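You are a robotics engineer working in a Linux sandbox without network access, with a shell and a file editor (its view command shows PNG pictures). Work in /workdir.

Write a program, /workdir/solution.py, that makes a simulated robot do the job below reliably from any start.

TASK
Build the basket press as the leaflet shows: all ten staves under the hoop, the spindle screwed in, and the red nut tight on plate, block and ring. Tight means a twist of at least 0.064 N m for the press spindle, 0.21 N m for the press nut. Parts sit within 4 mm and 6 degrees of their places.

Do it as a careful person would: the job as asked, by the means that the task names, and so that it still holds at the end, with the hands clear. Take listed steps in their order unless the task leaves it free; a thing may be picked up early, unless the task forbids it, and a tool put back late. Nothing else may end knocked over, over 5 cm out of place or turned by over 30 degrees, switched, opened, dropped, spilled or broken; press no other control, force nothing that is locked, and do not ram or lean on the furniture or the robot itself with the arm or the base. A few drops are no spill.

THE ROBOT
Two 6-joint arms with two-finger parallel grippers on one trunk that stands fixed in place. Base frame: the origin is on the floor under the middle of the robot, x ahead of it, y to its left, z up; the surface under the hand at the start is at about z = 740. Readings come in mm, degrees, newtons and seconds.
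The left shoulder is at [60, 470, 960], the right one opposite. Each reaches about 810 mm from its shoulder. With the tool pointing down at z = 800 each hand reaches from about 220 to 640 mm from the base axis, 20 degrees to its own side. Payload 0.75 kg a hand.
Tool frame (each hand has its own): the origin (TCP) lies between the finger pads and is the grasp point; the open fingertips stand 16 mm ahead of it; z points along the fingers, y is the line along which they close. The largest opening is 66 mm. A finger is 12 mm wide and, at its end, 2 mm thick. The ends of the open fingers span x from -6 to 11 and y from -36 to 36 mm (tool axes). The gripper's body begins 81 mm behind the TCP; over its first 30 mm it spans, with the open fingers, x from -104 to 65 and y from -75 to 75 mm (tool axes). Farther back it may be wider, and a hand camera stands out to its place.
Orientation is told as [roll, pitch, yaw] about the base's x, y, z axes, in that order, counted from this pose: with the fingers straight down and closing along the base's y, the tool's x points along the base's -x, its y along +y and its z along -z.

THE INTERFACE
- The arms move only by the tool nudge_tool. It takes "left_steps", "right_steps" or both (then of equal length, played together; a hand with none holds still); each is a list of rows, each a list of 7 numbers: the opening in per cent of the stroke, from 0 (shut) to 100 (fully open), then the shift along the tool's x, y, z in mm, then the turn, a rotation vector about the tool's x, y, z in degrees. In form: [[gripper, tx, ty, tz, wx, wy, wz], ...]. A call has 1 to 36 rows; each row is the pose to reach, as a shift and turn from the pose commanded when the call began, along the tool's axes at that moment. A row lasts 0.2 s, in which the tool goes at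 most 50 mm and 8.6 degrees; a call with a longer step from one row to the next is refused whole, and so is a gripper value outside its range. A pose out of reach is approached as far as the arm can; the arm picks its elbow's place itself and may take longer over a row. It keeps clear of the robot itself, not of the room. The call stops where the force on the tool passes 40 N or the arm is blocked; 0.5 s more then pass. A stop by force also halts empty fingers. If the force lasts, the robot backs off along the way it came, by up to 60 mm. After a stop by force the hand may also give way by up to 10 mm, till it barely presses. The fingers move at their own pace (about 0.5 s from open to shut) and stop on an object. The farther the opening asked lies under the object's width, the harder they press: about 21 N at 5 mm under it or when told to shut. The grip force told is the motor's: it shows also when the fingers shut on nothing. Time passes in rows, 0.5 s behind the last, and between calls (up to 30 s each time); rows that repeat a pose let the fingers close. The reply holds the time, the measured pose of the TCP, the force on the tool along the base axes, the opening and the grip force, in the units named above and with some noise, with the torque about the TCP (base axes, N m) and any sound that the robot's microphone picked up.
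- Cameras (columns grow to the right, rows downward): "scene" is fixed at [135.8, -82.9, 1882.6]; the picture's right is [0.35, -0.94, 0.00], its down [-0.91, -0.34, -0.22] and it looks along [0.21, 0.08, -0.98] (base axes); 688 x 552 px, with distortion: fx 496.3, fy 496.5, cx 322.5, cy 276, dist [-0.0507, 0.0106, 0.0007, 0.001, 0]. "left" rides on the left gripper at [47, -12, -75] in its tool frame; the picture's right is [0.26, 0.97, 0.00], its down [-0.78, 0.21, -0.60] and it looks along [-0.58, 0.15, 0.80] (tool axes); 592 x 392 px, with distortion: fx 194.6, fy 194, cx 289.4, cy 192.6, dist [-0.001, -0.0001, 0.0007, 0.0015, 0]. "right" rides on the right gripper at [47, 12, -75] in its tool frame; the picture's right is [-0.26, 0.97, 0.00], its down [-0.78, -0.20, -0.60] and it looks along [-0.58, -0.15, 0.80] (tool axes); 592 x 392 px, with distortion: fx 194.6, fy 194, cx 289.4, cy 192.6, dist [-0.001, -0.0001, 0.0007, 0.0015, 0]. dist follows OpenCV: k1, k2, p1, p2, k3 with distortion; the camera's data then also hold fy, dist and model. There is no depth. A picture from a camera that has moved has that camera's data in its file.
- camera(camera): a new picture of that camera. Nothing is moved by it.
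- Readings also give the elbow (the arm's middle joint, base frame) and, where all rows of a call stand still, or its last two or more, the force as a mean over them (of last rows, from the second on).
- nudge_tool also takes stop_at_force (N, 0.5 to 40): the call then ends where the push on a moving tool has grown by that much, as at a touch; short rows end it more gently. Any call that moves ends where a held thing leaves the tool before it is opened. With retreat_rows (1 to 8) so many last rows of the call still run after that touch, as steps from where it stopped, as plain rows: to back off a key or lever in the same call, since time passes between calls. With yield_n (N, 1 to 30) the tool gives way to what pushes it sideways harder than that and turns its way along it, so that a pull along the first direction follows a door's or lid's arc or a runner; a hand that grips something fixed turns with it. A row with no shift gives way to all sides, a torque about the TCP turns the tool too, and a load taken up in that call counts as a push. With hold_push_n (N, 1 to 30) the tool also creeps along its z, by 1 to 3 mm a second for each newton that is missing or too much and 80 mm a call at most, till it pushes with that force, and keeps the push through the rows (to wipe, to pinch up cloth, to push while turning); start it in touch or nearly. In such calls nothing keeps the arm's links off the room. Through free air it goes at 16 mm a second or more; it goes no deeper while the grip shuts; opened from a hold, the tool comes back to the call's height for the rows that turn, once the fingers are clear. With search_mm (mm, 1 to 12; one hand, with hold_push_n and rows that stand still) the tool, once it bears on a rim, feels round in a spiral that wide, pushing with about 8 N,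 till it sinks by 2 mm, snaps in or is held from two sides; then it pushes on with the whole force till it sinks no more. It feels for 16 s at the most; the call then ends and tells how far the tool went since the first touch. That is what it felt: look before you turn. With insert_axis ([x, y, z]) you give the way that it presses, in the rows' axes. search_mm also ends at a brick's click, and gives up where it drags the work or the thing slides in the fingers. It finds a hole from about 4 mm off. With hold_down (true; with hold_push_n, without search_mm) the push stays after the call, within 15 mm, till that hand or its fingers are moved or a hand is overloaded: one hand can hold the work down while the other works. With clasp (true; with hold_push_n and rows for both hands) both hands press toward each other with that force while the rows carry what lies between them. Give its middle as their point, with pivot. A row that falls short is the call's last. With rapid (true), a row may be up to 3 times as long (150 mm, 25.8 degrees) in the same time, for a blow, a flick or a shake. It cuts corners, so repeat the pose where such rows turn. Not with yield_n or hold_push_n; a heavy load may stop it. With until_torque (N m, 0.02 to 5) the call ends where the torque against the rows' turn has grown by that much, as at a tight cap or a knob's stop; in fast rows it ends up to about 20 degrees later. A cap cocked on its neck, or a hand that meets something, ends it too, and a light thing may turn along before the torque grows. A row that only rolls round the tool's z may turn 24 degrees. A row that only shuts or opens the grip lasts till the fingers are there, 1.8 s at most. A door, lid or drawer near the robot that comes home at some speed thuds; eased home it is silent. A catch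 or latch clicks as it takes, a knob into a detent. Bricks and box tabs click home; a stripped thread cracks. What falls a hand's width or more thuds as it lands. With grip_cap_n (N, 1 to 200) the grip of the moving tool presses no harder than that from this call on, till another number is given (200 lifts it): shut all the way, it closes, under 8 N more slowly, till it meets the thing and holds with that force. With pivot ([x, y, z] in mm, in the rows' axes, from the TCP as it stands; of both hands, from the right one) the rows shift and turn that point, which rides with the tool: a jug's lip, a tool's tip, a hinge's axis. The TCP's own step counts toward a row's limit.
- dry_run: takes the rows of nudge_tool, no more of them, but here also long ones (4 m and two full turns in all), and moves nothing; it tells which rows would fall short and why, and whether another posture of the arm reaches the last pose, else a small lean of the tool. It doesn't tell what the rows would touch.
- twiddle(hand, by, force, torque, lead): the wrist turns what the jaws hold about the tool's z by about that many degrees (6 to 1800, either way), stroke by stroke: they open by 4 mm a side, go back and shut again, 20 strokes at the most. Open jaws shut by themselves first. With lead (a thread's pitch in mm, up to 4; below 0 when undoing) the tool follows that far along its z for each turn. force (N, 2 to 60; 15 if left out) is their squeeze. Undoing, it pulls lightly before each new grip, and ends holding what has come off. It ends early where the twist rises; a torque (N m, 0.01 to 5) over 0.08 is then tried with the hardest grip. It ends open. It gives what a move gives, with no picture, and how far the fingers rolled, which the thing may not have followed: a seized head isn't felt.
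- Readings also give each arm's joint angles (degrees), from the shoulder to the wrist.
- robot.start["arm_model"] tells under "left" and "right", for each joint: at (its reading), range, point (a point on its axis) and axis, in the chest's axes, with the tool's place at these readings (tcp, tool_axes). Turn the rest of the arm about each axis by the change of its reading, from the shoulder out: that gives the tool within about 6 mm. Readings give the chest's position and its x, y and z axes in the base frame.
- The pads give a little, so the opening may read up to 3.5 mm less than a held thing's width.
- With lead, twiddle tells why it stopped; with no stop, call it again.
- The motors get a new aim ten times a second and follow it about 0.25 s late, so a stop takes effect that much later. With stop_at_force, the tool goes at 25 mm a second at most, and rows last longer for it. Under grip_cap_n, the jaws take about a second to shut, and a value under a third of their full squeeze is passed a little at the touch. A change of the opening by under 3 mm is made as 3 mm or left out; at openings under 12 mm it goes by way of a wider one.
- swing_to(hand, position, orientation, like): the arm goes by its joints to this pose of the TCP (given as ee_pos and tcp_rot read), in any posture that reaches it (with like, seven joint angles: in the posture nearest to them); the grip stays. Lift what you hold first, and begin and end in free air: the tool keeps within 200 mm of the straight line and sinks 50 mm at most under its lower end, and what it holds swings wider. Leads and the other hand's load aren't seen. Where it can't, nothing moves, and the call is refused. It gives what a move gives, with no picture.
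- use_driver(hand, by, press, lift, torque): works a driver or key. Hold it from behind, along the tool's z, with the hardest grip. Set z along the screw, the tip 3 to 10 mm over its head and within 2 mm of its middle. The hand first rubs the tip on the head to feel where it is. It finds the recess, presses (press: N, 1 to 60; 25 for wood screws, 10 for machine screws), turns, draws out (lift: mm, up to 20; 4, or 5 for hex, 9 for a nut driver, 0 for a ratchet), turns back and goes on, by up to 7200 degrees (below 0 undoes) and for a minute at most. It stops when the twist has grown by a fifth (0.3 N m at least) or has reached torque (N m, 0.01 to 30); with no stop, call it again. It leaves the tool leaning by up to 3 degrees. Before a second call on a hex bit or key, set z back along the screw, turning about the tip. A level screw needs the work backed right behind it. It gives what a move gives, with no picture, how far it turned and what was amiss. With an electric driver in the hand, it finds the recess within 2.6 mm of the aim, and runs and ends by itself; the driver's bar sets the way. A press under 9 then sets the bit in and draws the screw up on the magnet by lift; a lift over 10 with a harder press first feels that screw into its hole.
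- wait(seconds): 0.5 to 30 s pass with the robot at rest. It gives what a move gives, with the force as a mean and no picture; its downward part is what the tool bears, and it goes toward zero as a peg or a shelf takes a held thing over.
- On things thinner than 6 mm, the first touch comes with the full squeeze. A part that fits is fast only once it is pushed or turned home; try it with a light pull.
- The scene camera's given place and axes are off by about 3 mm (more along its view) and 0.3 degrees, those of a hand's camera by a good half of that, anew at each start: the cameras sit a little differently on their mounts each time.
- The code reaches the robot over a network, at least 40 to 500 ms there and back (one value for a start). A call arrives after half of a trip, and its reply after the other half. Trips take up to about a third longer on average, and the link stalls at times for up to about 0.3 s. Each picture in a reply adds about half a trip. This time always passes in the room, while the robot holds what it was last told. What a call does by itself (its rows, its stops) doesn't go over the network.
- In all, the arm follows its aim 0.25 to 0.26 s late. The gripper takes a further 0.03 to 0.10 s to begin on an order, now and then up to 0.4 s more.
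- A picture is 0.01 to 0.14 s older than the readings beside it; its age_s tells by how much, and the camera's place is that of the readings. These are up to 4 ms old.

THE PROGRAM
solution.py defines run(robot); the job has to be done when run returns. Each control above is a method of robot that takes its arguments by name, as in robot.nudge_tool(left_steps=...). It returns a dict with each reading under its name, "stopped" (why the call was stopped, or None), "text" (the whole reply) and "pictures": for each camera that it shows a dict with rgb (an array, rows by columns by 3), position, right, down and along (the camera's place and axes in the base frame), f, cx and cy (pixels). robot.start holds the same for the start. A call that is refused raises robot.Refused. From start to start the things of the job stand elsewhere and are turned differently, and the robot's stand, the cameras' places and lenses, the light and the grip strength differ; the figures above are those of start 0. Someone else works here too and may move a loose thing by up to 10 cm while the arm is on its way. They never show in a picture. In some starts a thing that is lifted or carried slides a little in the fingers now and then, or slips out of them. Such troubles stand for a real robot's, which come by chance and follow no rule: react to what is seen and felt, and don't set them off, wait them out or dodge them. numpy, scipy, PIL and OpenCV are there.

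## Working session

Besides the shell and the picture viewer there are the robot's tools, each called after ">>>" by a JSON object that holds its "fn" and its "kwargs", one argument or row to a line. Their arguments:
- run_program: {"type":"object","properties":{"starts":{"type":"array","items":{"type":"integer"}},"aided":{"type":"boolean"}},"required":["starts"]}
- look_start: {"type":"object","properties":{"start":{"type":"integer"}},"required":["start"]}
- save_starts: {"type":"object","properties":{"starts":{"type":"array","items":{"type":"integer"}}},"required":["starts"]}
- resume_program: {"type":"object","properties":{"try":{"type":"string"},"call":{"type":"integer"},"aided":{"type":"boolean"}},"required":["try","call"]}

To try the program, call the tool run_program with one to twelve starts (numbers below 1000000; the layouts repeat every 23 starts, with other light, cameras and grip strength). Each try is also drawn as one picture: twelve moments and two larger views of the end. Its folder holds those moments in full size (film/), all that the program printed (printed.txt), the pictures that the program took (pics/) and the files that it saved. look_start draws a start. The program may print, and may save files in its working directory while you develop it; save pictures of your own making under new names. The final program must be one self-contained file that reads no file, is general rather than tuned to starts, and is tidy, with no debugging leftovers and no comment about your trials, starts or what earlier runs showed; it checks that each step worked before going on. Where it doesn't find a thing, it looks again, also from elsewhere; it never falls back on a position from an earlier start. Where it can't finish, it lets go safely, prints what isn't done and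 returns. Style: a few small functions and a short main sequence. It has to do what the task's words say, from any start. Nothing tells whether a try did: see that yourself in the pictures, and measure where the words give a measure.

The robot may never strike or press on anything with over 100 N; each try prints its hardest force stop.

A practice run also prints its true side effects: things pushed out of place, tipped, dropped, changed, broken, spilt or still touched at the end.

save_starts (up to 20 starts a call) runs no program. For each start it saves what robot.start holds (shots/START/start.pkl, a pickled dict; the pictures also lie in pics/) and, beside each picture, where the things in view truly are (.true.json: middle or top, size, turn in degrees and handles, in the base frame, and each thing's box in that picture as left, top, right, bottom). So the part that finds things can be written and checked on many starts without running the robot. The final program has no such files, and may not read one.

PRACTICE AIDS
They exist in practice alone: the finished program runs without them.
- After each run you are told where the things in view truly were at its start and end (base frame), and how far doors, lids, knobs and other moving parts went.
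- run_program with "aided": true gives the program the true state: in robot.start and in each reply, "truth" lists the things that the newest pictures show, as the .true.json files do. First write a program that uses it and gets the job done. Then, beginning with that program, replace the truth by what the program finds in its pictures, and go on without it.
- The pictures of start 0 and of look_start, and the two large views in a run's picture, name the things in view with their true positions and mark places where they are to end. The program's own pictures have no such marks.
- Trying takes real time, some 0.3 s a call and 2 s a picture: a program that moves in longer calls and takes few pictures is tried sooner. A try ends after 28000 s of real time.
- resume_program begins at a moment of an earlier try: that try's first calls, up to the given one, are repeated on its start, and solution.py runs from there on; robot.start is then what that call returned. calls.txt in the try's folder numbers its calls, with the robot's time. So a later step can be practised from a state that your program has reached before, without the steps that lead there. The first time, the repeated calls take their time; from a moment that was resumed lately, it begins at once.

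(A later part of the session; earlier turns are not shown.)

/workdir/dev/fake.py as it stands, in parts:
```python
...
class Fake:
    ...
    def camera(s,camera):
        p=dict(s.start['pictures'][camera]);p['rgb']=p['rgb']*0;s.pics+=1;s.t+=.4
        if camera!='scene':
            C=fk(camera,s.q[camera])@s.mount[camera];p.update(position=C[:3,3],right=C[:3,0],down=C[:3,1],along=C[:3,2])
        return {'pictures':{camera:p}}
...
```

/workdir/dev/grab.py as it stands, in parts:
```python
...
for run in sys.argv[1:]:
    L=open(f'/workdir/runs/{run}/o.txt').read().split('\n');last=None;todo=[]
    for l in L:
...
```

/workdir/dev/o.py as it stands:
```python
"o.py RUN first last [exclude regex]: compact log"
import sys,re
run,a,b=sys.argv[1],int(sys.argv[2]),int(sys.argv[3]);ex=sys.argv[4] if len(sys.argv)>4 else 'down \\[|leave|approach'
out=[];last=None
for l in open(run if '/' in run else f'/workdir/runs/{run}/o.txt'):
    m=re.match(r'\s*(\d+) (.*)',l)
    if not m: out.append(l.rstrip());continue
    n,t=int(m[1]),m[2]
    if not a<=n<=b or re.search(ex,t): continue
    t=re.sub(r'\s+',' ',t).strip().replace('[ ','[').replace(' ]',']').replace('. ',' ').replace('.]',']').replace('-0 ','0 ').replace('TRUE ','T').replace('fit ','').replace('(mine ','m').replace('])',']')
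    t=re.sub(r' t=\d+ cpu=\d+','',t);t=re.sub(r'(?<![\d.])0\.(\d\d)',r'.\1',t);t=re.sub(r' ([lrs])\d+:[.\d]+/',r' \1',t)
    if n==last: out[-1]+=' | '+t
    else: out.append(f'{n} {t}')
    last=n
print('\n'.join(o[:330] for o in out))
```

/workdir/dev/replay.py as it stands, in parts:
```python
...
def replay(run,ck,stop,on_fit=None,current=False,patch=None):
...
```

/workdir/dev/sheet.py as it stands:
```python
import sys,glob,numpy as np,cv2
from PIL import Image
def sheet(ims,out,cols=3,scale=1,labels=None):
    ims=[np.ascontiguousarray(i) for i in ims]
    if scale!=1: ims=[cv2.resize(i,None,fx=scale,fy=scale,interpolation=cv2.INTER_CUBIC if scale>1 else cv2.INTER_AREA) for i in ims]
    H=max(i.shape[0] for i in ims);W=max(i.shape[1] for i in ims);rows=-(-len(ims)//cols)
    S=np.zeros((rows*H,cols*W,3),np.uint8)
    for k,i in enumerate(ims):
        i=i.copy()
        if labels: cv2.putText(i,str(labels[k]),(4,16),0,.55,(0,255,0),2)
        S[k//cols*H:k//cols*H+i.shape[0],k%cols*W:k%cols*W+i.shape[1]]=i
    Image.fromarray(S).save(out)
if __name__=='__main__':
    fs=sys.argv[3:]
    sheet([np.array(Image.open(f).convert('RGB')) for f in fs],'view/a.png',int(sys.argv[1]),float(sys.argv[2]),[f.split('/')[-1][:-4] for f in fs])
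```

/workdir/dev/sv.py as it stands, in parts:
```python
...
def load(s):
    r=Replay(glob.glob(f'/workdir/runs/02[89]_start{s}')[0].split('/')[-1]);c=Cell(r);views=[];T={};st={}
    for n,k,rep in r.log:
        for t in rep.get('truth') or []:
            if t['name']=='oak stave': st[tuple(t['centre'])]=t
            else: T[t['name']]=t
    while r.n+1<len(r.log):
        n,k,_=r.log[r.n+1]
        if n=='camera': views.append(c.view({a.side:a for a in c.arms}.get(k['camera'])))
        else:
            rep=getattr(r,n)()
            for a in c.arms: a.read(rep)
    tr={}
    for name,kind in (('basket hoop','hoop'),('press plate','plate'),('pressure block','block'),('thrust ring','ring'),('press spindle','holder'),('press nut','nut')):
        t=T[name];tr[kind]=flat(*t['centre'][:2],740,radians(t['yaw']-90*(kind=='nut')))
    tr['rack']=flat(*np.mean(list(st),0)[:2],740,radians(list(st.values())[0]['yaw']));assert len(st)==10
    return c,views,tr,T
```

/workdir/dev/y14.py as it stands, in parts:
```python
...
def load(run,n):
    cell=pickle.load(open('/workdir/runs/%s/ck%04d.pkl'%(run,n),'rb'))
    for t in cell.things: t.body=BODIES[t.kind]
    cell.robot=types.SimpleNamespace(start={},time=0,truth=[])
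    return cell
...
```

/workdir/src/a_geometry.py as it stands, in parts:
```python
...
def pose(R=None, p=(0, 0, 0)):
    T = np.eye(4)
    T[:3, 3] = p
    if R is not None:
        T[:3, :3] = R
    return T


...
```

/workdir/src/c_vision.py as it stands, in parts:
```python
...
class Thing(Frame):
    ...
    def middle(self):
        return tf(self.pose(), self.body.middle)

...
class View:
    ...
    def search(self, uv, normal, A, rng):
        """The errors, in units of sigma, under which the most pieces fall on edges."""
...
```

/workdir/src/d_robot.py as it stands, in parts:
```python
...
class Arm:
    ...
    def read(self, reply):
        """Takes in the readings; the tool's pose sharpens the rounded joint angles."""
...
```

```bash
cd /workdir; cat src/c_vision.py
```

```text
# ---------------------------------------------------------------- what is known, and how well

NOWHERE = flat(5000, 0, TABLE)
SEEN = .45                        # the share of a thing's edges that proves it to be there

# How far things may be off: mm along x, y, z, and degrees about them.
ON_TABLE, IN_HAND = (2.5, 2.5, .1, .05, .05, 2), (1.2, .3, 1.2, .5, 1.5, .5)
IN_SEAT = defaultdict(lambda: (.4, .4, .1, .2, .2, .3), stave=(.3, .3, .1, .8, .3, .4), hoop=(2, 2, .1, .2, .2, .3))


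def adjoint(T):
    """Turns a small motion given in the frame T into one about the base's origin."""
    R = T[:3, :3]
    return np.block([[R, np.cross(T[:3, 3], R.T).T], [np.zeros((3, 3)), R]])


class Belief:
    """Mean and covariance of all the small errors."""

    def __init__(self):
        self.x, self.P = np.zeros(0), np.zeros((0, 0))

    def add(self, size):
        self.x, self.P = np.pad(self.x, (0, size)), np.pad(self.P, (0, size))
        return np.arange(len(self.x) - size, len(self.x))

    def fade(self, index, sigma, keep=0.):
        """Keeps only that share of what was known of these errors."""
        factor = np.ones(len(self.x))
        factor[index] = keep
        self.x, self.P = self.x * factor, self.P * np.outer(factor, factor)
        self.loosen(index, np.sqrt(1 - keep ** 2) * sigma)

    def loosen(self, index, sigma):
        self.P = self.P.copy()
        self.P[index, index] += np.square(sigma)


class Frame:
    """A pose that is known up to a small error, alone or riding on a parent."""

    def __init__(self, belief):
        self.belief, self.index = belief, belief.add(6)
        self.parent = self.pivot = self.rest = None

    def put(self, T, sigma, parent=None, pivot=None):
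        """Sets the pose within the parent; sigma (mm, degrees) counts in the frame pivot."""
        self.parent, self.pivot = parent, T if pivot is None else pivot
        self.rest = inv(self.pivot) @ T
        self.belief.fade(self.index, np.r_[sigma[:3], radians(sigma[3:])])

    def local(self):
        return self.pivot @ twist(self.belief.x[self.index]) @ self.rest

    def pose(self):
        return self.parent.pose() @ self.local() if self.parent else self.local()

    def motion(self):
        """How this frame moves with each error."""
        M = self.parent.motion() if self.parent else np.zeros((6, len(self.belief.x)))
        M[:, self.index] += adjoint(self.pose() @ inv(self.rest))
        return M


class Thing(Frame):
    """Something on the table, in a hand, or standing by its depth in a parent thing."""

    def __init__(self, belief, kind):
        super().__init__(belief)
        self.kind, self.body, self.depth = kind, BODIES[kind], 0.
        self.grip = self.lost_at = None

    def middle(self):
        return tf(self.pose(), self.body.middle)

    def upright(self):
        return abs(self.pose()[2, 2]) > .98

    def loosen(self, scale):
        """Allows for its having moved a little in the ways that its support lets it."""
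        sigma = IN_HAND if isinstance(self.parent, Linkage) else IN_SEAT[self.kind] if self.parent else ON_TABLE
        self.belief.loosen(self.index, scale * np.r_[sigma[:3], radians(sigma[3:])])


class Linkage:
    """Where a hand truly is: joints have offsets, bend under load and have play."""
    SIGMA = radians([.4, .5, .6, 1.2, 2, 1.5, .2, .3, 8, 8, 25, .4, .4, .4])
    STRAY = np.r_[.5, .5, .5, radians([.25, .25, .3])]

    def __init__(self, belief, side, q):
        self.belief, self.side, self.q = belief, side, q
        self.index, self.stray = belief.add(14), belief.add(6)
        belief.fade(self.index, self.SIGMA)
        belief.fade(self.stray, self.STRAY)

    def note(self, q):
        self.belief.fade(self.stray, self.STRAY, np.exp(-norm(q - self.q) / .8))
        self.q = q

    def loosen(self, scale):
        """Allows for the hand having moved within the wrist's play."""
        self.belief.loosen(self.stray, scale * self.STRAY)

    def doubt(self, q):
        """How unsure the hand's place is at these readings."""
        A = (jacobian(self.side, q) * np.c_[[1, 1, 1, 100, 100, 100]]) @ self.basis(q)
        return np.trace(A @ self.belief.P[np.ix_(self.index, self.index)] @ A.T) ** .5

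    def basis(self, q):
        load = gravity_load(self.side, q)
        return np.c_[np.eye(6), np.diag(load)[:, 1:], np.diag(np.tanh(load / [1, 1, 1, .01, .01, .004]))[:, 3:]]

    def pose(self, q=None):
        q, x = self.q if q is None else q, self.belief.x
        wrist = pose(p=(0, 0, -HAND_LENGTH))
        return fk(self.side, q + self.basis(q) @ x[self.index]) @ wrist @ twist(x[self.stray]) @ inv(wrist)

    def motion(self):
        M = np.zeros((6, len(self.belief.x)))
        M[:, self.index] = jacobian(self.side, self.q, np.zeros(3)) @ self.basis(self.q)
        M[:, self.stray] = adjoint(self.pose() @ pose(p=(0, 0, -HAND_LENGTH)))
        return M

    def solve(self, T):
        """The joint readings at which the tool truly stands at T, or None."""
        q = ik(self.side, T @ inv(self.pose()) @ fk(self.side, self.q))
        q = ik(self.side, T) if q is None else q
        for _ in range(2):
            if q is not None:
                q = ik(self.side, T @ inv(self.pose(q)) @ fk(self.side, q))
        return q if q is not None and (q > JOINT_LOW).all() and (q < JOINT_HIGH).all() else None

    def nearest(self, T):
        """As solve, but at the edge of the reach it lets the tool lean a little."""
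        def miss(q):
            off = inv(T) @ self.pose(q)
            return np.r_[off[:3, 3], 30 * rotvec(off[:3, :3])]

        if (q := self.solve(T)) is not None:
            return q
        fit = least_squares(miss, self.q.clip(JOINT_LOW, JOINT_HIGH), bounds=(JOINT_LOW, JOINT_HIGH))
        return fit.x if norm(fit.fun) < 3 else None


# ---------------------------------------------------------------- pictures

def camera_pose(picture):
    axes = np.array([picture['right'], picture['down'], picture['along']]).T
    return pose(Rotation.from_matrix(axes).as_matrix(), picture['position'])


def normals(pieces):
    across = (pieces[:, 2] - pieces[:, 0])[:, ::-1] * [1, -1]
    return across / norm(across, axis=1, keepdims=True)


Fit = namedtuple('Fit', 'share count surprise uv normal offset found owner eye')


class View:
    """One picture, with the frame of its camera, the things about, and each arm's joints and opening."""

    def __init__(self, picture, camera, things, stances):
        self.picture, self.camera, self.things, self.stances = picture, camera, things, stances
        self.last, self.tag = None, picture.get('tag', ('s', 0))  #dbg
        self.image = cv2.GaussianBlur(picture['rgb'].astype(np.float32), (0, 0), .6)

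    def eye(self):
        link = self.camera.parent
        return link.pose(self.stances[link][0]) @ self.camera.local() if link else self.camera.pose()

    def occluders(self):
        found = [(thing.body, thing.pose(), thing) for thing in self.things]
        for link, (q, opening) in self.stances.items():
            bodies = arm_bodies(link.side, q, opening, link.pose(q))
            found += [(body, T, link) for body, T in bodies[:1 if link is self.camera.parent else None]]
        return found

    def project(self, points, C):
        p, local = self.picture, tf(inv(C), points)
        x, y = (np.where(local[..., 2] > 1, local[..., i] / np.maximum(local[..., 2], 1), 9) for i in (0, 1))
        k1, k2, p1, p2, _ = p['dist']
        r = np.minimum(x * x + y * y, 4)
        radial = 1 + k1 * r + k2 * r * r
        return np.stack([p['f'] * (x * radial + 2 * p1 * x * y + p2 * (r + 2 * x * x)) + p['cx'],
                         p['fy'] * (y * radial + p1 * (r + 2 * y * y) + 2 * p2 * x * y) + p['cy']], -1)

    def rays(self, uv):
        """The directions, in the camera's frame, in which these pixels look."""
        p = self.picture
        lens = np.array([[p['f'], 0, p['cx']], [0, p['fy'], p['cy']], [0, 0, 1]])
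        return np.c_[cv2.undistortPoints(uv[:, None], lens, np.array(p['dist']))[:, 0], np.ones(len(uv))]

    def inside(self, uv, margin=3):
        return ((uv > margin) & (uv < np.array(self.image.shape[1::-1]) - 1 - margin)).all(-1)

    def sample(self, uv):
        maps = uv.reshape(len(uv), -1, 2).astype(np.float32)
        colours = cv2.remap(self.image, maps, None, cv2.INTER_CUBIC, borderMode=cv2.BORDER_REPLICATE)
        return colours.reshape(*uv.shape[:-1], -1)

    def pieces(self, body, T, C, length=7):
        """Short pieces of the edges that the body doesn't hide itself: three points each, in its frame."""
        eye, out = tf(inv(T), C[:3, 3]), [np.zeros((0, 3, 3))]
        for line in (line for solid in body.solids for line in solid.edges(eye)):
            line = np.linspace(*line, 13) if len(line) == 2 else line
            uv = self.project(tf(T, line), C)
            shown = self.inside(uv, -60)
            run = np.cumsum([0, *norm(np.diff(uv, axis=0), axis=1) * (shown[1:] & shown[:-1])])
            if run[-1] > 2:
                n = int(np.clip(run[-1] / length + .5, 1, 60))
                at = (np.arange(n)[:, None] + .5) / n * run[-1] + np.array([-.28, 0, .28]) * min(run[-1] / n, 10)
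                out.append(np.stack([np.interp(at, run, line[:, i]) for i in range(3)], -1))
        out = np.vstack(out)
        return out[~np.any([s.hides(eye, out[:, 1], -.6) for s in body.solids], axis=0)]

    def in_sight(self, points, C, screens):
        eye, seen = C[:3, 3], self.inside(self.project(points, C))
        for body, T, owner in screens:
            ray, to = points - eye, tf(T, body.middle) - eye
            along = (ray @ to / (ray * ray).sum(1)).clip(0, 1)
            near = seen & (norm(along[:, None] * ray - to, axis=1) < body.radius + 2)
            if near.any():
                pad = .8 if isinstance(owner, Linkage) else -.3
                hidden = [s.hides(tf(inv(T), eye), tf(inv(T), points[near]), pad) for s in body.solids]
                seen[near] = ~np.any(hidden, axis=0)
        return seen

    def visible(self, thing, C, screens):
        """The middles and the pixels of the thing's pieces that nothing hides."""
        T = thing.pose()
        points = tf(T, self.pieces(thing.body, T, C))
        uv = self.project(points, C)
        length = norm(uv[:, 2] - uv[:, 0], axis=1)
        keep = self.in_sight(points[:, 1], C, [s for s in screens if s[2] is not thing]) & (length < 10)
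        return points[keep, 1], uv[keep]

    def edgelets(self, things):
        """Pixels, normals, sensitivity to every error, scale (px per mm) and owner of the visible pieces."""
        C, moved, screens, out = self.camera.pose(), self.camera.motion(), self.occluders(), []
        for k, thing in enumerate(things):
            middle, uv = self.visible(thing, C, screens)
            normal = normals(uv)
            pull = ((self.project(middle[:, None] + .01 * np.eye(3), C) - uv[:, 1:2]) * normal[:, None]).sum(2) / .01
            H = np.c_[pull, np.cross(middle, pull)] @ (thing.motion() - moved)
            out.append((uv, normal, H, norm(pull, axis=1), np.full(len(uv), k)))
        return [np.concatenate(column) for column in zip(*out)]

    def contrast(self, uv, normal, reach):
        """Offsets across each piece, and the colour step there as a multiple of the least that counts."""
        s = np.arange(-reach - .5, reach + .6, .5)
        colour = self.sample(uv[:, :, None] + s[:, None] * normal[:, None, None]).mean(1)
        return s[1:-1], norm(colour[:, 2:] - colour[:, :-2], axis=2) / (3 + .025 * colour[:, 1:-1].mean(2))

    def search(self, uv, normal, A, rng):
        """The errors, in units of sigma, under which the most pieces fall on edges."""
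        power, V = np.linalg.eigh(A.T @ A / len(A))
        wide = power > max([.06, *power[-9:-8]])
        if not wide.any():
            return np.zeros(A.shape[1])
        B, V = A @ V[:, wide], V[:, wide].T
        reach = int(np.clip(3.5 * np.percentile(norm(B, axis=1), 90), 3, 40))
        step = self.contrast(uv, normal, reach)[1]
        step = step / (step + 2.5)
        step = (step - cv2.blur(step, (17, 1))).astype(np.float32)
        rows, pixel = np.arange(len(A)), 1 / np.sqrt(power[wide])
        swarm = np.r_[np.zeros((1, len(V))), rng.normal(size=(2500, len(V))) * 1.3]
        for blur, kept in ((1.2, 60), (1, 30), (.7, 15), (.4, 8), (.2, 1)):
            at = np.rint(2 * (swarm @ B.T + reach)).astype(int).clip(0, 4 * reach)
            score = cv2.GaussianBlur(step, (11, 1), 2 * blur)[rows, at].sum(1) - .2 * (swarm ** 2).sum(1)
            best = swarm[np.argsort(-score)[:kept]]
            jitter = np.minimum(pixel * 1.2 * blur, .5)
            swarm = np.r_[best, best[rng.integers(kept, size=700)] + rng.normal(size=(700, len(V))) * jitter]
        return best[0] @ V

    def peaks(self, uv, normal):
        """For each piece the offset and strength of the nearest edge."""
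        s, step = self.contrast(uv, normal, 3)
        before, here, after = step[:, :-2], step[:, 1:-1], step[:, 2:]
        merit = np.where((here >= before) & (here > after), np.sqrt(here) * np.exp(-s[1:-1] ** 2 / 3), 0)
        rows, i = np.arange(len(uv)), merit.argmax(1)
        a, b, c = before[rows, i], here[rows, i], after[rows, i]
        return s[i + 1] + (.25 * (c - a) / np.maximum(2 * b - a - c, 1e-6)).clip(-.3, .3), b * (merit[rows, i] > 0)

    def fit(self, things, least=.5, commit=True):
        """Fits the things' edges. Returns the share of them found, and learns from them if that is enough."""
        link = self.camera.parent
        if link is None:
            return self.adjust(things, least, commit)
        now = link.q
        link.note(self.stances[link][0])
        share = self.adjust(things, least, commit)
        link.note(now)
        return share

    def adjust(self, things, least, commit):
        belief = self.camera.belief
        self.last = None  #dbg
        start, rng = belief.x, np.random.default_rng(0)
        uv, normal, H, scale, owner = self.edgelets(things)
        if len(uv) < 6:
            return None
        used = np.flatnonzero(abs(H).max(0) > 1e-6)
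        values, vectors = np.linalg.eigh(belief.P[np.ix_(used, used)] * np.outer(*[abs(H[:, used]).max(0)] * 2))
        vectors, values = vectors[:, values > 1e-6], values[values > 1e-6]
        root = belief.P[:, used] @ (abs(H[:, used]).max(0)[:, None] * vectors / np.sqrt(values))
        z = self.search(uv, normal, H @ root, rng)
        for _ in range(3):
            belief.x = start + root @ z
            uv, normal, H, scale, owner = self.edgelets(things)
            if len(uv) < 6:
                belief.x = start
                return None
            offset, strength = self.peaks(uv, normal)
            A, left, spread = H @ root, offset, np.hypot(.3, .2 * scale)
            wanted, trust = offset + A @ z, strength ** 2 / (strength ** 2 + 3) / (1.5 * spread) ** 2
            for _ in range(4):
                weight = trust / (1 + (left / (1.5 * spread)) ** 2) ** 2
                information = np.eye(len(z)) + A.T @ (weight[:, None] * A)
                z = np.linalg.solve(information, A.T @ (weight * wanted))
                left = wanted - A @ z
        found = (strength > 1) & (abs(left) < 2 * spread)
        self.last = Fit(found.mean(), found.sum(), norm(z), uv[:, 1], normal, offset, found, owner, self.camera.pose())
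        belief.x = start
        if found.mean() >= least and commit:
            belief.x = start + root @ z
            belief.P = belief.P - root @ (np.eye(len(z)) - np.linalg.inv(information)) @ root.T
        return found.mean()


def fit_all(views, things, least=.5):
    """Fits the things in several pictures, the clearest first. Returns the share of their edges found."""
    if len(views) > 2:
        trials = [(view.last.count * share ** 3, view) for view in views if (share := view.fit(things, commit=False))]
        views = [view for _, view in sorted(trials, key=lambda trial: -trial[0])]
    found = [view.last.found for view in views if view.fit(things, least) is not None]
    return sum(map(sum, found)) / (sum(map(len, found)) + 5)


def refit(views, things, loose):
    """As fit_all, but takes the loose frames to have moved where that explains clearly more edges."""
    belief, best = things[0].belief, (-1,)
    x, P = belief.x, belief.P
    tried = []  #dbg
    for scale in (0, 2, 5) if loose else (0,):
        belief.x, belief.P = x, P
        for frame in loose:
            frame.loosen(scale)
        share = fit_all(views, things)
        tried.append('%.2f' % share)  #dbg
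        if share > best[0] + .08:
            best = share, belief.x, belief.P
            tried[-1] += '*'  #dbg
        if best[0] > (.55 if scale else .72):
            break
    share, belief.x, belief.P = best
    say('    fit', things[0].kind, len(things), *tried, *[v.last and '%s%d:%.2f/%d' % (v.tag[0][0], v.tag[1], v.last.share, len(v.last.found)) for v in views])  #dbg
    return share


def guess(views, thing, places, enough=.72):
    """Tries the thing at each place (the arguments of put) and leaves it at the first of those that fit best.

    Returns the share of its edges found there.
    """
    belief, best = thing.belief, (-1, (NOWHERE, ON_TABLE), thing.belief.x, thing.belief.P)
    x, P = best[2:]
    tried = []  #dbg
    for place in places:
        belief.x, belief.P = x, P
        thing.put(*place)
        share = fit_all(views, [thing])
        tried.append('%.2f' % share + '*' * int(share > best[0] + .05))  #dbg
        if share > best[0] + .05:
            best = share, place, belief.x, belief.P
        if share > enough:
            break
    thing.put(*best[1])
    belief.x, belief.P = best[2:]
    say('    guess', thing.kind, *tried)  #dbg
    return best[0]
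```

```bash
cd /workdir; cat dev/replay.py; cat dev/lib.py; ls -d runs/0[34]*/ | sed 's/runs.//; s/_start.*//' | uniq -c | tr '\n' ' '; grep -l TRUE runs/0[34]*/o.txt | xargs grep -l "plan spindle" | tr '\n' ' ' | sed 's/runs.//g; s/.o.txt//g'
```

```text
"""Replays a logged try offline. replay(run, ck, stop) -> module namespace, cell; hooks: on_fit(ns,cell,views,things,share)"""
import sys,os,glob,pickle,re,numpy as np,cv2
from PIL import Image
sys.path.insert(0,'/workdir/dev')
from sheet import sheet
class Stop(BaseException): pass
class Refused(Exception): pass
def load_log(run):
    log=pickle.load(open(f'/workdir/runs/{run}/log.pkl','rb'))
    pngs=[f for f in sorted(glob.glob(f'/workdir/runs/{run}/pics/*.png'),key=lambda f:int(os.path.basename(f).split('_')[0])) if not os.path.basename(f).startswith('000')]
    cams=[e for e in log if e[1]=='camera']
    files=dict(zip([e[0] for e in cams][::-1],pngs[::-1]))
    return log,files
class Replay:
    Refused=Refused
    def __init__(s,run,ck,stop):
        s.log,s.files=load_log(run);s.stop=stop
        s.start=pickle.load(open(f'/workdir/runs/{run}/start.pkl','rb'))
        s.i=next(i for i,e in enumerate(s.log) if e[0]>ck or 'refused' in e[3] and e[0]==ck)
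    def __getattr__(s,name):
        if name=='adopt': raise AttributeError
        def call(**k):
            if s.i>=len(s.log): raise Stop
            n,nm,kw,r=s.log[s.i]
            if n>s.stop: raise Stop
            if nm!=name: print('DIVERGED at',n,nm,name);raise Stop
            s.i+=1
            if 'refused' in r: raise Refused(r['refused'])
            r=dict(r)
            if name=='camera': r['pictures']={c:{**p,'rgb':np.array(Image.open(s.files[n]).convert('RGB'))} for c,p in r['pictures'].items()}
            return r
        return call
def replay(run,ck,stop,on_fit=None,current=False,patch=None):
    os.makedirs('/tmp/replay',exist_ok=True);os.chdir('/tmp/replay')
    if current:
        import build;src=build.source()
    else: src=open(f'/workdir/runs/{run}/solution.py').read()
    src=re.sub(r'\nRESUME = .*','\nRESUME = %r'%((run,ck),) if ck else '\nRESUME = None',src)
    if not os.path.exists(f'/workdir/runs/{run}/ck%04d.pkl'%ck): print('no checkpoint')
    ns={'__name__':'prog'};exec(compile(src,'solution.py','exec'),ns);box=[]
    res=ns['resumed']
    def resumed(c,u):
        c,u=res(c,u);box.append(c);return c,u
    ns['resumed']=resumed;ns['mark']=lambda *a:''
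    if on_fit:
        refit=ns['refit']
        def hooked(views,things,*a,**k):
            share=refit(views,things,*a,**k);on_fit(ns,box[0],views,things,share);return share
        ns['refit']=hooked
    if patch: patch(ns)
    ns['Log'].save=lambda s:None
    try: ns['run'](Replay(run,ck,stop))
    except Stop: pass
    os.chdir('/workdir')
    return ns,box[0]
def paint(rgb,polys,scale=3,box=None,gamma=.7,dots=None):
    im=((rgb/255.)**gamma*255).astype(np.uint8);x0,y0,x1,y1=box or (0,0,im.shape[1],im.shape[0])
    im=cv2.resize(im[y0:y1,x0:x1],None,fx=scale,fy=scale,interpolation=cv2.INTER_CUBIC)
    f=lambda uv:(((np.clip(uv,-3000,3000)-[x0,y0]+.5)*scale-.5)*16).astype(np.int32)
    for c,ls in polys:
        for uv in ls: cv2.polylines(im,[f(uv)],False,c,1,cv2.LINE_AA,4)
    return im
def overlay(v,things,size=None,out=520,bare=False):
    C=v.eye();L=[];sc=v.occluders()
    for t in things: L+=list(v.visible(t,C,sc)[1])
    h,w=v.image.shape[:2]
    c=np.array(L)[:,1] if L else np.array([[0,0],[w,h]]);size=int(min(size or (c.max(0)-c.min(0)).max()+40,h));c=(c.min(0)+c.max(0))/2
    x0=int(np.clip(c[0]-size/2,0,w-size));y0=int(np.clip(c[1]-size/2,0,h-size))
    return paint(v.picture['rgb'],[] if bare else [((0,255,0),L)],out/size,(x0,y0,x0+size,y0+size),.8)
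if __name__=='__main__':
    "replay.py RUN kind|all calls... : overlays after the fits"
    run,kind,calls=sys.argv[1],sys.argv[2],[int(a) for a in sys.argv[3:]]
    ck=int(os.environ.get("CK",-1));ck=ck if ck>=0 else max(int(f[-8:-4]) for f in glob.glob(f'/workdir/runs/{run}/ck*.pkl') if int(f[-8:-4])<min(calls))
    ims={}
    def on_fit(ns,cell,views,things,share):
        for v in views:
            if v.tag[1] in calls and kind in ('all',things[0].kind):
                ims[v.tag[1]]=overlay(v,cell.things if kind=='all' else things,size=int(os.environ.get('SIZE',0)),out=int(os.environ.get('OUT',520)))
    replay(run,ck,max(calls)+1,on_fit)
    sheet(list(ims.values()),'/workdir/view/a.png',min(3,len(ims)),labels=list(ims))
import glob,sys,pickle,json
for f in sorted(glob.glob('/workdir/src/*.py')): exec(compile(open(f).read(),f,'exec'),globals())
exec(compile(open('/workdir/dev/tail.py').read(),'/workdir/dev/tail.py','exec'),globals())
np.set_printoptions(suppress=True,linewidth=200,precision=2)
from sheet import sheet
def paint(rgb,polys,scale=3,box=None,gamma=.7,dots=None):
    im=((rgb/255.)**gamma*255).astype(np.uint8);x0,y0,x1,y1=box or (0,0,im.shape[1],im.shape[0])
    im=cv2.resize(im[y0:y1,x0:x1],None,fx=scale,fy=scale,interpolation=cv2.INTER_CUBIC)
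    f=lambda uv:(((np.clip(uv,-3000,3000)-[x0,y0]+.5)*scale-.5)*16).astype(np.int32)
    for c,ls in polys:
        for uv in ls: cv2.polylines(im,[f(uv)],False,c,1,cv2.LINE_AA,4)
    for c,ps in dots or []:
        for p in f(np.array(ps).reshape(-1,2)): cv2.circle(im,(int(p[0]),int(p[1])),14,c,-1,cv2.LINE_AA,4)
    return im
      4 030       6 031       2 032       2 033       4 034       8 035       6 036       8 037       1 038       1 039       8 040       1 041       1 042       1 043      10 044       6 045       1 046      12 047      12 048 031_start0 031_start17 031_start21 033_start0 034_start31 034_start33 034_start44 035_start24 035_start25 035_start26 035_start30 035_start32 035_start39 037_start24 037_start25 037_start27 037_start28 037_start29 037_start32 037_start34 037_start35 040_start37 042_start42 045_start61 045_start62 045_start63 045_start65 045_start66 045_start67 046_start67 
```

```bash
cd /workdir/dev; ls ../runs/045_start61/*.py; cat > y15.py <<'E'
"y15.py RUNS: error of the held spindle's middle (relative to the base) before and after each fit, first try only"
from replay import *
np.set_printoptions(suppress=True,precision=1)
for run in sys.argv[1:]:
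    txt=open(f'/workdir/runs/{run}/o.txt').read()
    m=re.search(r'(\d+) plan spindle (\S+) to seat',txt);n=int(m[1])
    stop=int(re.search(r'(\d+) +(?:pulled|TROUBLE)',txt[m.start():])[1])
    ck=max(int(f[-8:-4]) for f in glob.glob(f'/workdir/runs/{run}/ck*.pkl') if int(f[-8:-4])<=n);out=[]
    def patch(ns):
        refit=ns['refit']
        def hooked(views,things,loose):
            t=things[0];log=ns['LOG'][0]
            if t.kind!='spindle' or log.n<n or not isinstance(t.parent,ns['Linkage']): return refit(views,things,loose)
            base=[x for x in views[0].things if x.kind=='base'][0];T=[x for x in log.truth if 'press spindle' in x['name']]
            b=base.pose()[:3,3];true=np.array([min((545,595),key=lambda x:abs(x-b[0])),round((b[1]-35)/50)*50+35,740])
            e=lambda:t.middle()-base.pose()[:3,3]-(T[0]['centre']-true)
            if not T or np.linalg.norm((t.middle()-b)[:2])>40: return refit(views,things,loose)
            a=e();s=refit(views,things,loose)
            out.append('%s z%.0f t%s %s>%s'%('own' if views[0].camera.parent is t.parent else 'far',T[0]['centre'][2]-855,T[0]['tilt'],a,e()));return s
        ns['refit']=hooked
    try: replay(run,ck,stop,patch=patch)
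    except Exception as x: out.append(repr(x)[:60])
    print(run[:3],run[9:],m[2][0]+m[2].split('/')[2],re.sub(r' +',' ',' | '.join(out[:4])).replace('[ ','[').replace(' ]',']'),flush=True)
E
export OMP_NUM_THREADS=1 OPENBLAS_NUM_THREADS=1; (python3 y15.py 045_start6{1,2,3,5,6,7} 040_start37 042_start42 034_start{31,33,44} > /tmp/a.txt 2>&1 & python3 y15.py 037_start{24,25,27,28,29,32,34,35} 035_start{24,25,26,30,32,39} > /tmp/b.txt 2>&1; wait); cat /tmp/a.txt /tmp/b.txt | cut -c1-260
```

```text
../runs/045_start61/solution.py
045 61 Rt30 own z24 t1 [-0.8 -0.5 3.4]>[-1. -0. 4.1] | far z0 t0 [-0.7 -0.4 3.3]>[0.4 2.1 0.9] | far z3 t1 [-0.8 1.5 0.9]>[-0.3 1.6 1.3] | far z4 t1 [0.3 1. 1.3]>[0.3 1. 1.4]
045 62 Rt50 own z18 t0 [1.6 2.5 1.5]>[1.7 2.3 1.6] | far z6 t0 [1. 2.2 2.3]>[-0. -0.5 0.8] | far z4 t1 [0.1 -0.4 0.2]>[0.2 -0.3 0.2]
045 63 Lt30 own z21 t1 [-0.9 -0.1 3.8]>[-0.7 -0.5 4.] | far z0 t0 [-1.3 -0.5 3.5]>[-0.1 -0.6 3.4]
045 65 Rt50 own z21 t2 [0.5 -0.6 2.3]>[0.2 0.3 2.8] | far z0 t0 [0.1 -0.9 3.]>[0.1 -0.2 0.7]
045 66 Lt30 own z24 t1 [-2.4 -0.2 0.8]>[-1.5 -0.9 1.7] | far z0 t0 [-1.8 -0.6 1.4]>[-0.4 -0.7 1.3]
045 67 Rt20 own z22 t0 [-1.1 -0.7 1.6]>[-1.2 -0.6 1.7] | far z1 t8 [1.7 6.3 2.1]>[-0.3 2.6 0.2] | far z2 t12 [2.4 11.2 -1.1]>[-0.6 3. 2.4] | far z0 t5 [-1.8 3.6 2.8]>[-1.4 4.5 0.7]
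Trouble with starting the spindle: the spindle is not where it was.
040 37 Rt-70 
042 42 Rt50 own z21 t1 [1.3 0.7 1.2]>[1. 1.8 2.3] | far z0 t0 [0.2 0.1 2.5]>[0.1 0.1 2.4]
034 31 Rt30 AttributeError("'Thing' object has no attribute 'middle'")
034 33 Lt20 AttributeError("'Thing' object has no attribute 'middle'")
034 44 Rt20 AttributeError("'Thing' object has no attribute 'middle'")
037 24 Lt40 own z20 t1 [-1.5 0.3 2.8]>[-1.6 0.1 3.] | far z2 t0 [-1.3 0.2 2.6]>[-0.2 -0.1 1.2]
037 25 Rt50 own z20 t1 [0.2 -0.8 2.6]>[0. -0.7 2.9] | far z1 t1 [0.4 0.4 2.9]>[0.9 0.6 1.9]
037 27 Lt30 own z29 t1 [0.1 0.6 -0.4]>[0.7 0.1 0.1] | far z10 t0 [0.6 -0.3 -0.1]>[0.7 -0.3 -0.1] | far z4 t1 [-0.1 -0.2 0.]>[0.1 -0.2 0.]
037 28 Rt50 own z19 t1 [-1.2 -0.8 0.1]>[-1.2 -0.7 0.3] | far z4 t0 [-0.9 -1.3 0.5]>[-0.7 -0.8 0.4]
037 29 Lt40 own z13 t1 [-0.8 -0.2 6.1]>[-1. -0.3 6.1] | far z0 t0 [-0.7 -0.1 6.]>[-0.7 -0.1 6.]
037 32 Rt50 own z18 t1 [0.3 -1.3 0.7]>[0. -0.8 1.2] | far z1 t1 [-0.9 -0.9 1.8]>[-0.7 -0.4 1.8]
037 34 Rt30 own z22 t1 [1.1 -0.2 -0.5]>[0.8 0.1 0.2] | far z5 t0 [0.4 0.7 0.9]>[0.2 0.3 1.]
037 35 Rt40 own z21 t0 [-0.8 -0.9 0.5]>[-1. -0.5 0.9] | far z0 t0 [-2.5 -1. 1.4]>[-0.9 2.6 2.1] | far z1 t1 [-0.1 1.1 2.]>[-0.2 1. 1.7]
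035 24 Lt40 AttributeError("'Thing' object has no attribute 'middle'")
035 25 Rt50 AttributeError("'Thing' object has no attribute 'middle'")
035 26 Rt50 AttributeError("'Thing' object has no attribute 'middle'")
035 30 Lt40 AttributeError("'Thing' object has no attribute 'middle'")
035 32 Rt50 AttributeError("'Thing' object has no attribute 'middle'")
035 39 Rt50 AttributeError("'Thing' object has no attribute 'middle'")
```

```bash
cd /workdir; python3 - <<'E'
import pickle,glob
for d in sorted(glob.glob('/workdir/runs/04[4578]*/log.pkl')):
    L=[(min(r['left_joint angles'][3],r['right_joint angles'][3]),n) for n,name,k,r in pickle.load(open(d,'rb')) if 'left_joint angles' in r]
    print(d.split('/')[-2][-2:],'%.0f@%d'%min(L),end='; ')
E
echo; python3 dev/o.py 044_start56 465 485 xxx | cut -c1-170; python3 dev/y13.py 2>/dev/null; cd dev; python3 y13.py 048; cd ..;  python3 dev/o.py 048_start88 1 2000 | grep -B5 -A3 "passed its" | cut -c1-200
```

```text
46 32@862; 48 30@594; 49 25@865; 51 27@706; 52 26@1; 53 34@44; 55 29@642; 56 38@1; 58 32@104; 59 30@644; 61 19@608; 62 14@749; 63 31@533; 65 25@726; 66 25@300; 67 32@605; 68 26@585; 69 31@932; 70 26@1; 71 30@534; 72 30@606; 73 26@294; 74 26@714; 75 30@243; 76 30@230; 77 28@931; 78 20@617; 79 24@900; 80 32@189; 81 31@692; 82 25@568; 83 29@763; 84 28@248; 85 7@803; 86 21@1; 87 26@453; 88 22@577; 89 28@551; 90 26@695; 91 27@331; 
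467 base 18 .63* .64 l422 r394 | spindle 1 .84* r51 | shown [-2.3 0.1 1.8 -0.1 4.1 0]
469 approach left [0 0 12]
471 down [-2.9 -1.5 28.1] 0.3 [-2.7 2.8 -0.4]
472 down [-0.9 -4.2 25.7] 3.0 [-0.2 0.9 -0.6]
473 down [-0.4 -5 21.8] 1.1 [0.5 0.2 1.1]
474 down [-0.9 -4.6 15.7] 0.0 [-0.8 0.3 0.8]
475 down [1.9 -9 12.3] 8.6 [0.3 1.9 6.2]
476 down [7.6 -15.1 11.5] 19.8 [0 0.1 12.7]
482 base 19 .61* .63 l284
485 base 19 .77* l318
80 r 35. 46/2:18,6 46/2:-1,-0! | 40/-0:-4,6 42/0:-4,7 43/0:-5,10 44/1:-5,10 44/1:-6,12 44/1:-4,12 44/1:-1,13 44/1:1,12 43/1:6,11 43/2:8,11 39/0:10,2 38/1:6,4 38/1:-2,7 39/0:-4,10 41/-1:-2,11 41/-1:-3,13 41/-1:-1,13 42/-1:-0,14 41/-1:-1,14 37/35:-7,5 |
81 r 45. 31/-8:-4,34 37/37:-5,3 |
82 l 35. 41/-1:-6,5 41/-0:-5,6 41/-0:-5,7 40/0:-7,6 38/1:10,-0 37/1:6,3 37/1:5,6 37/1:-1,7 37/1:-4,7 37/1:-8,9 37/1:-10,10 37/1:-11,11 37/38:-5,5 |
83 l 40. 53/-2:7,7 53/-2:12,5 53/-2:1,-1! | 48/-2:-4,10 50/-2:-3,11 50/-2:-2,11 51/-2:-3,13 51/-2:2,11 51/-2:4,12 50/-2:6,12 50/-2:8,11 50/-2:0,-0! | 44/-3:-3,6 46/-3:-4,9 48/-2:-5,11 48/-2:-4,13 48/-2:-3,12 48/-2:-1,14 48/-2:-2,15 48/-2:2,15 48/-2:7,11 48/-2:1,-0! |
86 l 30. 44/2:-4,7 45/3:-5,8 45/3:-4,9 45/2:-1,9 45/2:2,6 45/2:1,9 45/2:2,9 45/3:2,9 44/3:5,9 44/2:7,9 44/3:9,10 43/3:14,8 41/2:12,1 40/2:10,3 40/2:11,4 40/2:12,4 40/2:11,7 40/2:8,9 40/2:10,9 38/3:-1,12 39/38:-5,5 |
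87 l 40. 44/0:-3,7 44/1:-3,9 44/1:-4,8 44/1:-6,10 44/1:3,3 44/1:2,6 44/1:1,7 44/1:2,8 43/1:2,10 43/1:4,8 43/1:7,9 42/1:6,10 37/0:7,1 36/0:2,5 36/0:-5,8 40/-3:-3,8 41/-3:-4,9 41/-3:-0,9 41/-3:0,11 42/-4:-1,12 42/-3:-1,13 39/38:-6,4 |
88 l 40. 38/-3:-6,4 39/-1:-6,3 40/0:-6,5 41/1:-6,5 42/1:-4,5 42/2:-4,6 42/2:-3,8 42/2:1,7 42/2:0,8 | 49/8:-0,-6 42/-6:-1,5 41/-10:-2,6 39/-5:-3,5 38/-2:-4,6 39/-0:-5,5 39/0:-6,3 40/1:-6,4 42/2:-5,5 43/2:-5,5 43/2:-1,5 43/2:1,7 43/3:3,7 |
89 l 30. 42/-2:-6,5 42/-2:-4,5 41/-2:-4,6 40/-2:8,1 40/-2:9,3 38/-2:2,4 38/-2:5,7 38/-2:4,7 35/-2:11,4 35/-2:6,5 35/-2:3,7 35/-2:-1,8 35/-2:-5,9 36/-2:-5,10 36/-2:-7,11 37/-2:-9,12 36/37:-5,4 |
90 r 25. 46/-2:-3,9 45/-2:-4,11 45/-2:-7,13 45/-2:-4,11 45/-2:-5,12 45/-2:-6,14 38/36:-4,6 |
91 l 40. 49/1:1,13 49/1:3,11 49/1:5,11 49/1:6,11 49/1:8,10 49/1:-1,-1! | 44/-2:-3,7 46/-3:-4,9 47/-2:-5,12 47/-2:-3,12 47/-2:-3,12 47/-2:-2,14 47/-2:-1,14 47/-2:-0,6 47/-2:-2,9 47/-2:1,10 47/-1:3,9 47/-2:6,9 48/-1:11,7 48/-1:12,7 47/-1:16,7 47/-1:-1,0! |
1125 push 90 lag 119 4.2 net 8.8
1126 push 90 lag 117 4.8 net 8.8
1127 push 90 lag 116 4.8 net 8.8
1128 push 90 lag 115 5.4 net 8.8
1129 push 90 lag 115 6.6 net 8.8
1131 REPLY nudge_tool stopped in row 3 (left hand): the force on the tool passed its limit at 52 N (the readings are from after the stop); the commanded pose is now the measured one []
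1133 base 16 .83* l187 | guess nut .90* | entry 219 height 0.2 | STEP ['the last look']
1138 base 17 .72* .71 l373 | hoop [-0.8 -1.7 126.1] | STEP []
1139 END
```

```bash
cd /workdir; for s in 61 63 65 66; do grep -a "push [0-9]" runs/045_start$s/o.txt | sed 's/^ *[0-9]* *push //; s/TRUE.*yaw/y/; s/ tilt.*//; s/lag /l/; s/net /n/' | tr '\n' '|'; echo; echo; done; python3 dev/o.py 048_start88 1085 1133 | cut -c1-60 | sed 's/push //' | tr '\n' '|'; python3 dev/o.py 048_start81 1215 1237 | cut -c1-100; grep -n "twist\|torque" runs/045_start61/printed.txt | head -3
```

```text
165 l10 1.2 n0.0 y -80|195 l14 5.1 n2.1 y -44|180 l23 4.0 n2.1 y -50|180 l13 4.2 n2.1 y -58|165 l27 2.2 n2.1 y -61|165 l28 3.9 n2.1 y -62|165 l24 5.8 n3.9 y -65|165 l22 5.8 n4.2 y -67|165 l19 7.0 n5.9 y -69|150 l34 3.2 n5.9 y -71|150 l33 4.0 n5.9 y -72|150 l33 5.7 n5.9 y -72|150 l32 7.0 n6.2 y -73|150 l31 8.9 n8.2 y -74|150 l31 9.9 n9.3 y -74|150 l30 10.8 n10.3 y -75|

225 l10 6.8 n1.5 y -102|210 l18 7.8 n2.6 y -104|195 l29 9.2 n4.0 y -108|195 l20 9.4 n5.0 y -114|195 l15 8.9 n5.0 y -116|180 l32 2.5 n5.0 y -117|180 l32 6.4 n5.0 y -117|180 l30 11.7 n7.6 y -118|180 l24 11.1 n7.6 y -123|180 l19 10.8 n7.6 y -126|165 l41 -0.3 n7.6 y -128|165 l42 5.5 n7.6 y -128|165 l42 8.7 n7.6 y -128|165 l39 11.4 n7.8 y -129|165 l38 13.3 n9.7 y -129|165 l36 14.4 n11.0 y -132|

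165 l11 1.9 n0.8 y 89|45 l10 7.6 n3.3 y 82|225 l12 7.0 n1.2 y 82|210 l22 10.5 n4.9 y 79|210 l15 10.1 n4.9 y 76|195 l30 4.2 n4.9 y 76|195 l27 10.9 n5.8 y 74|195 l22 10.4 n5.8 y 71|195 l18 11.4 n7.0 y 69|180 l37 -2.1 n7.0 y 69|180 l37 6.7 n7.0 y 69|180 l34 11.0 n7.0 y 68|180 l30 12.0 n7.7 y 65|180 l27 12.3 n8.4 y 64|180 l23 12.4 n8.7 y 61|180 l21 13.4 n9.9 y 59|180 l18 14.5 n11.3 y 58|

195 l16 5.2 n1.8 y 59|180 l27 5.8 n2.6 y 55|180 l20 5.8 n3.1 y 49|165 l35 0.5 n3.1 y 48|165 l32 4.2 n3.1 y 44|165 l32 6.9 n4.3 y 44|165 l24 7.9 n5.9 y 36|165 l24 9.2 n7.2 y 36|165 l22 10.1 n8.2 y 35|165 l21 12.1 n10.2 y 34|

1085 135 lag 73 4.8 net 8.8|1086 135 lag 71 3.7 net 8.8|1087 135 lag 70 4.6 net 8.8|1088 135 lag 68 4.5 net 8.8|1089 135 lag 67 3.7 net 8.8|1090 135 lag 56 6.0 net 8.8|1092 120 lag 128 -5.7 net 8.8|1093 120 lag 122 1.8 net 8.8|1094 120 lag 112 4.4 net 8.8|1095 120 lag 102 4.7 net 8.8|1096 120 lag 93 3.8 net 8.8|1097 120 lag 89 4.1 net 8.8|1098 120 lag 86 4.1 net 8.8|1099 120 lag 86 3.8 net 8.8|1100 120 lag 85 5.3 net 8.8|1101 120 lag 85 7.1 net 8.8|1102 120 lag 84 7.7 net 8.8|1103 120 lag 84 7.3 net 8.8|1105 105 lag 150 -5.2 net 8.8|1106 105 lag 142 3.7 net 8.8|1107 105 lag 135 5.5 net 8.8|1108 105 lag 125 4.4 net 8.8|1109 105 lag 115 3.7 net 8.8|1110 105 lag 105 3.4 net 8.8|1111 105 lag 102 4.5 net 8.8|1112 105 lag 100 4.5 net 8.8|1113 105 lag 100 4.9 net 8.8|1114 105 lag 99 6.2 net 8.8|1115 105 lag 99 7.8 net 8.8|1116 105 lag 99 6.8 net 8.8|1118 90 lag 176 -5.5 net 8.8|1119 90 lag 170 5.5 net 8.8|1120 90 lag 160 6.4 net 8.8|1121 90 lag 150 5.4 net 8.8|1122 90 lag 140 5.9 net 8.8|1123 90 lag 131 4.8 net 8.8|1124 90 lag 122 3.2 net 8.8|1125 90 lag 119 4.2 net 8.8|1126 90 lag 117 4.8 net 8.8|1127 90 lag 116 4.8 net 8.8|1128 90 lag 115 5.4 net 8.8|1129 90 lag 115 6.6 net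 8.8|1131 REPLY nudge_tool stopped in row 3 (left hand): the forc|1133 base 16 .83* l187 | guess nut .90* | entry 219 height 0|1227 push 75 lag 11 33.4 net 27.6
1229 base 16 .80* r222 | guess nut .83* | entry 104 height -1.4 | STEP ['the last look']
1235 base 17 .79* r384 | hoop [-0.7 2.2 124.4] | STEP []
1237 END
```

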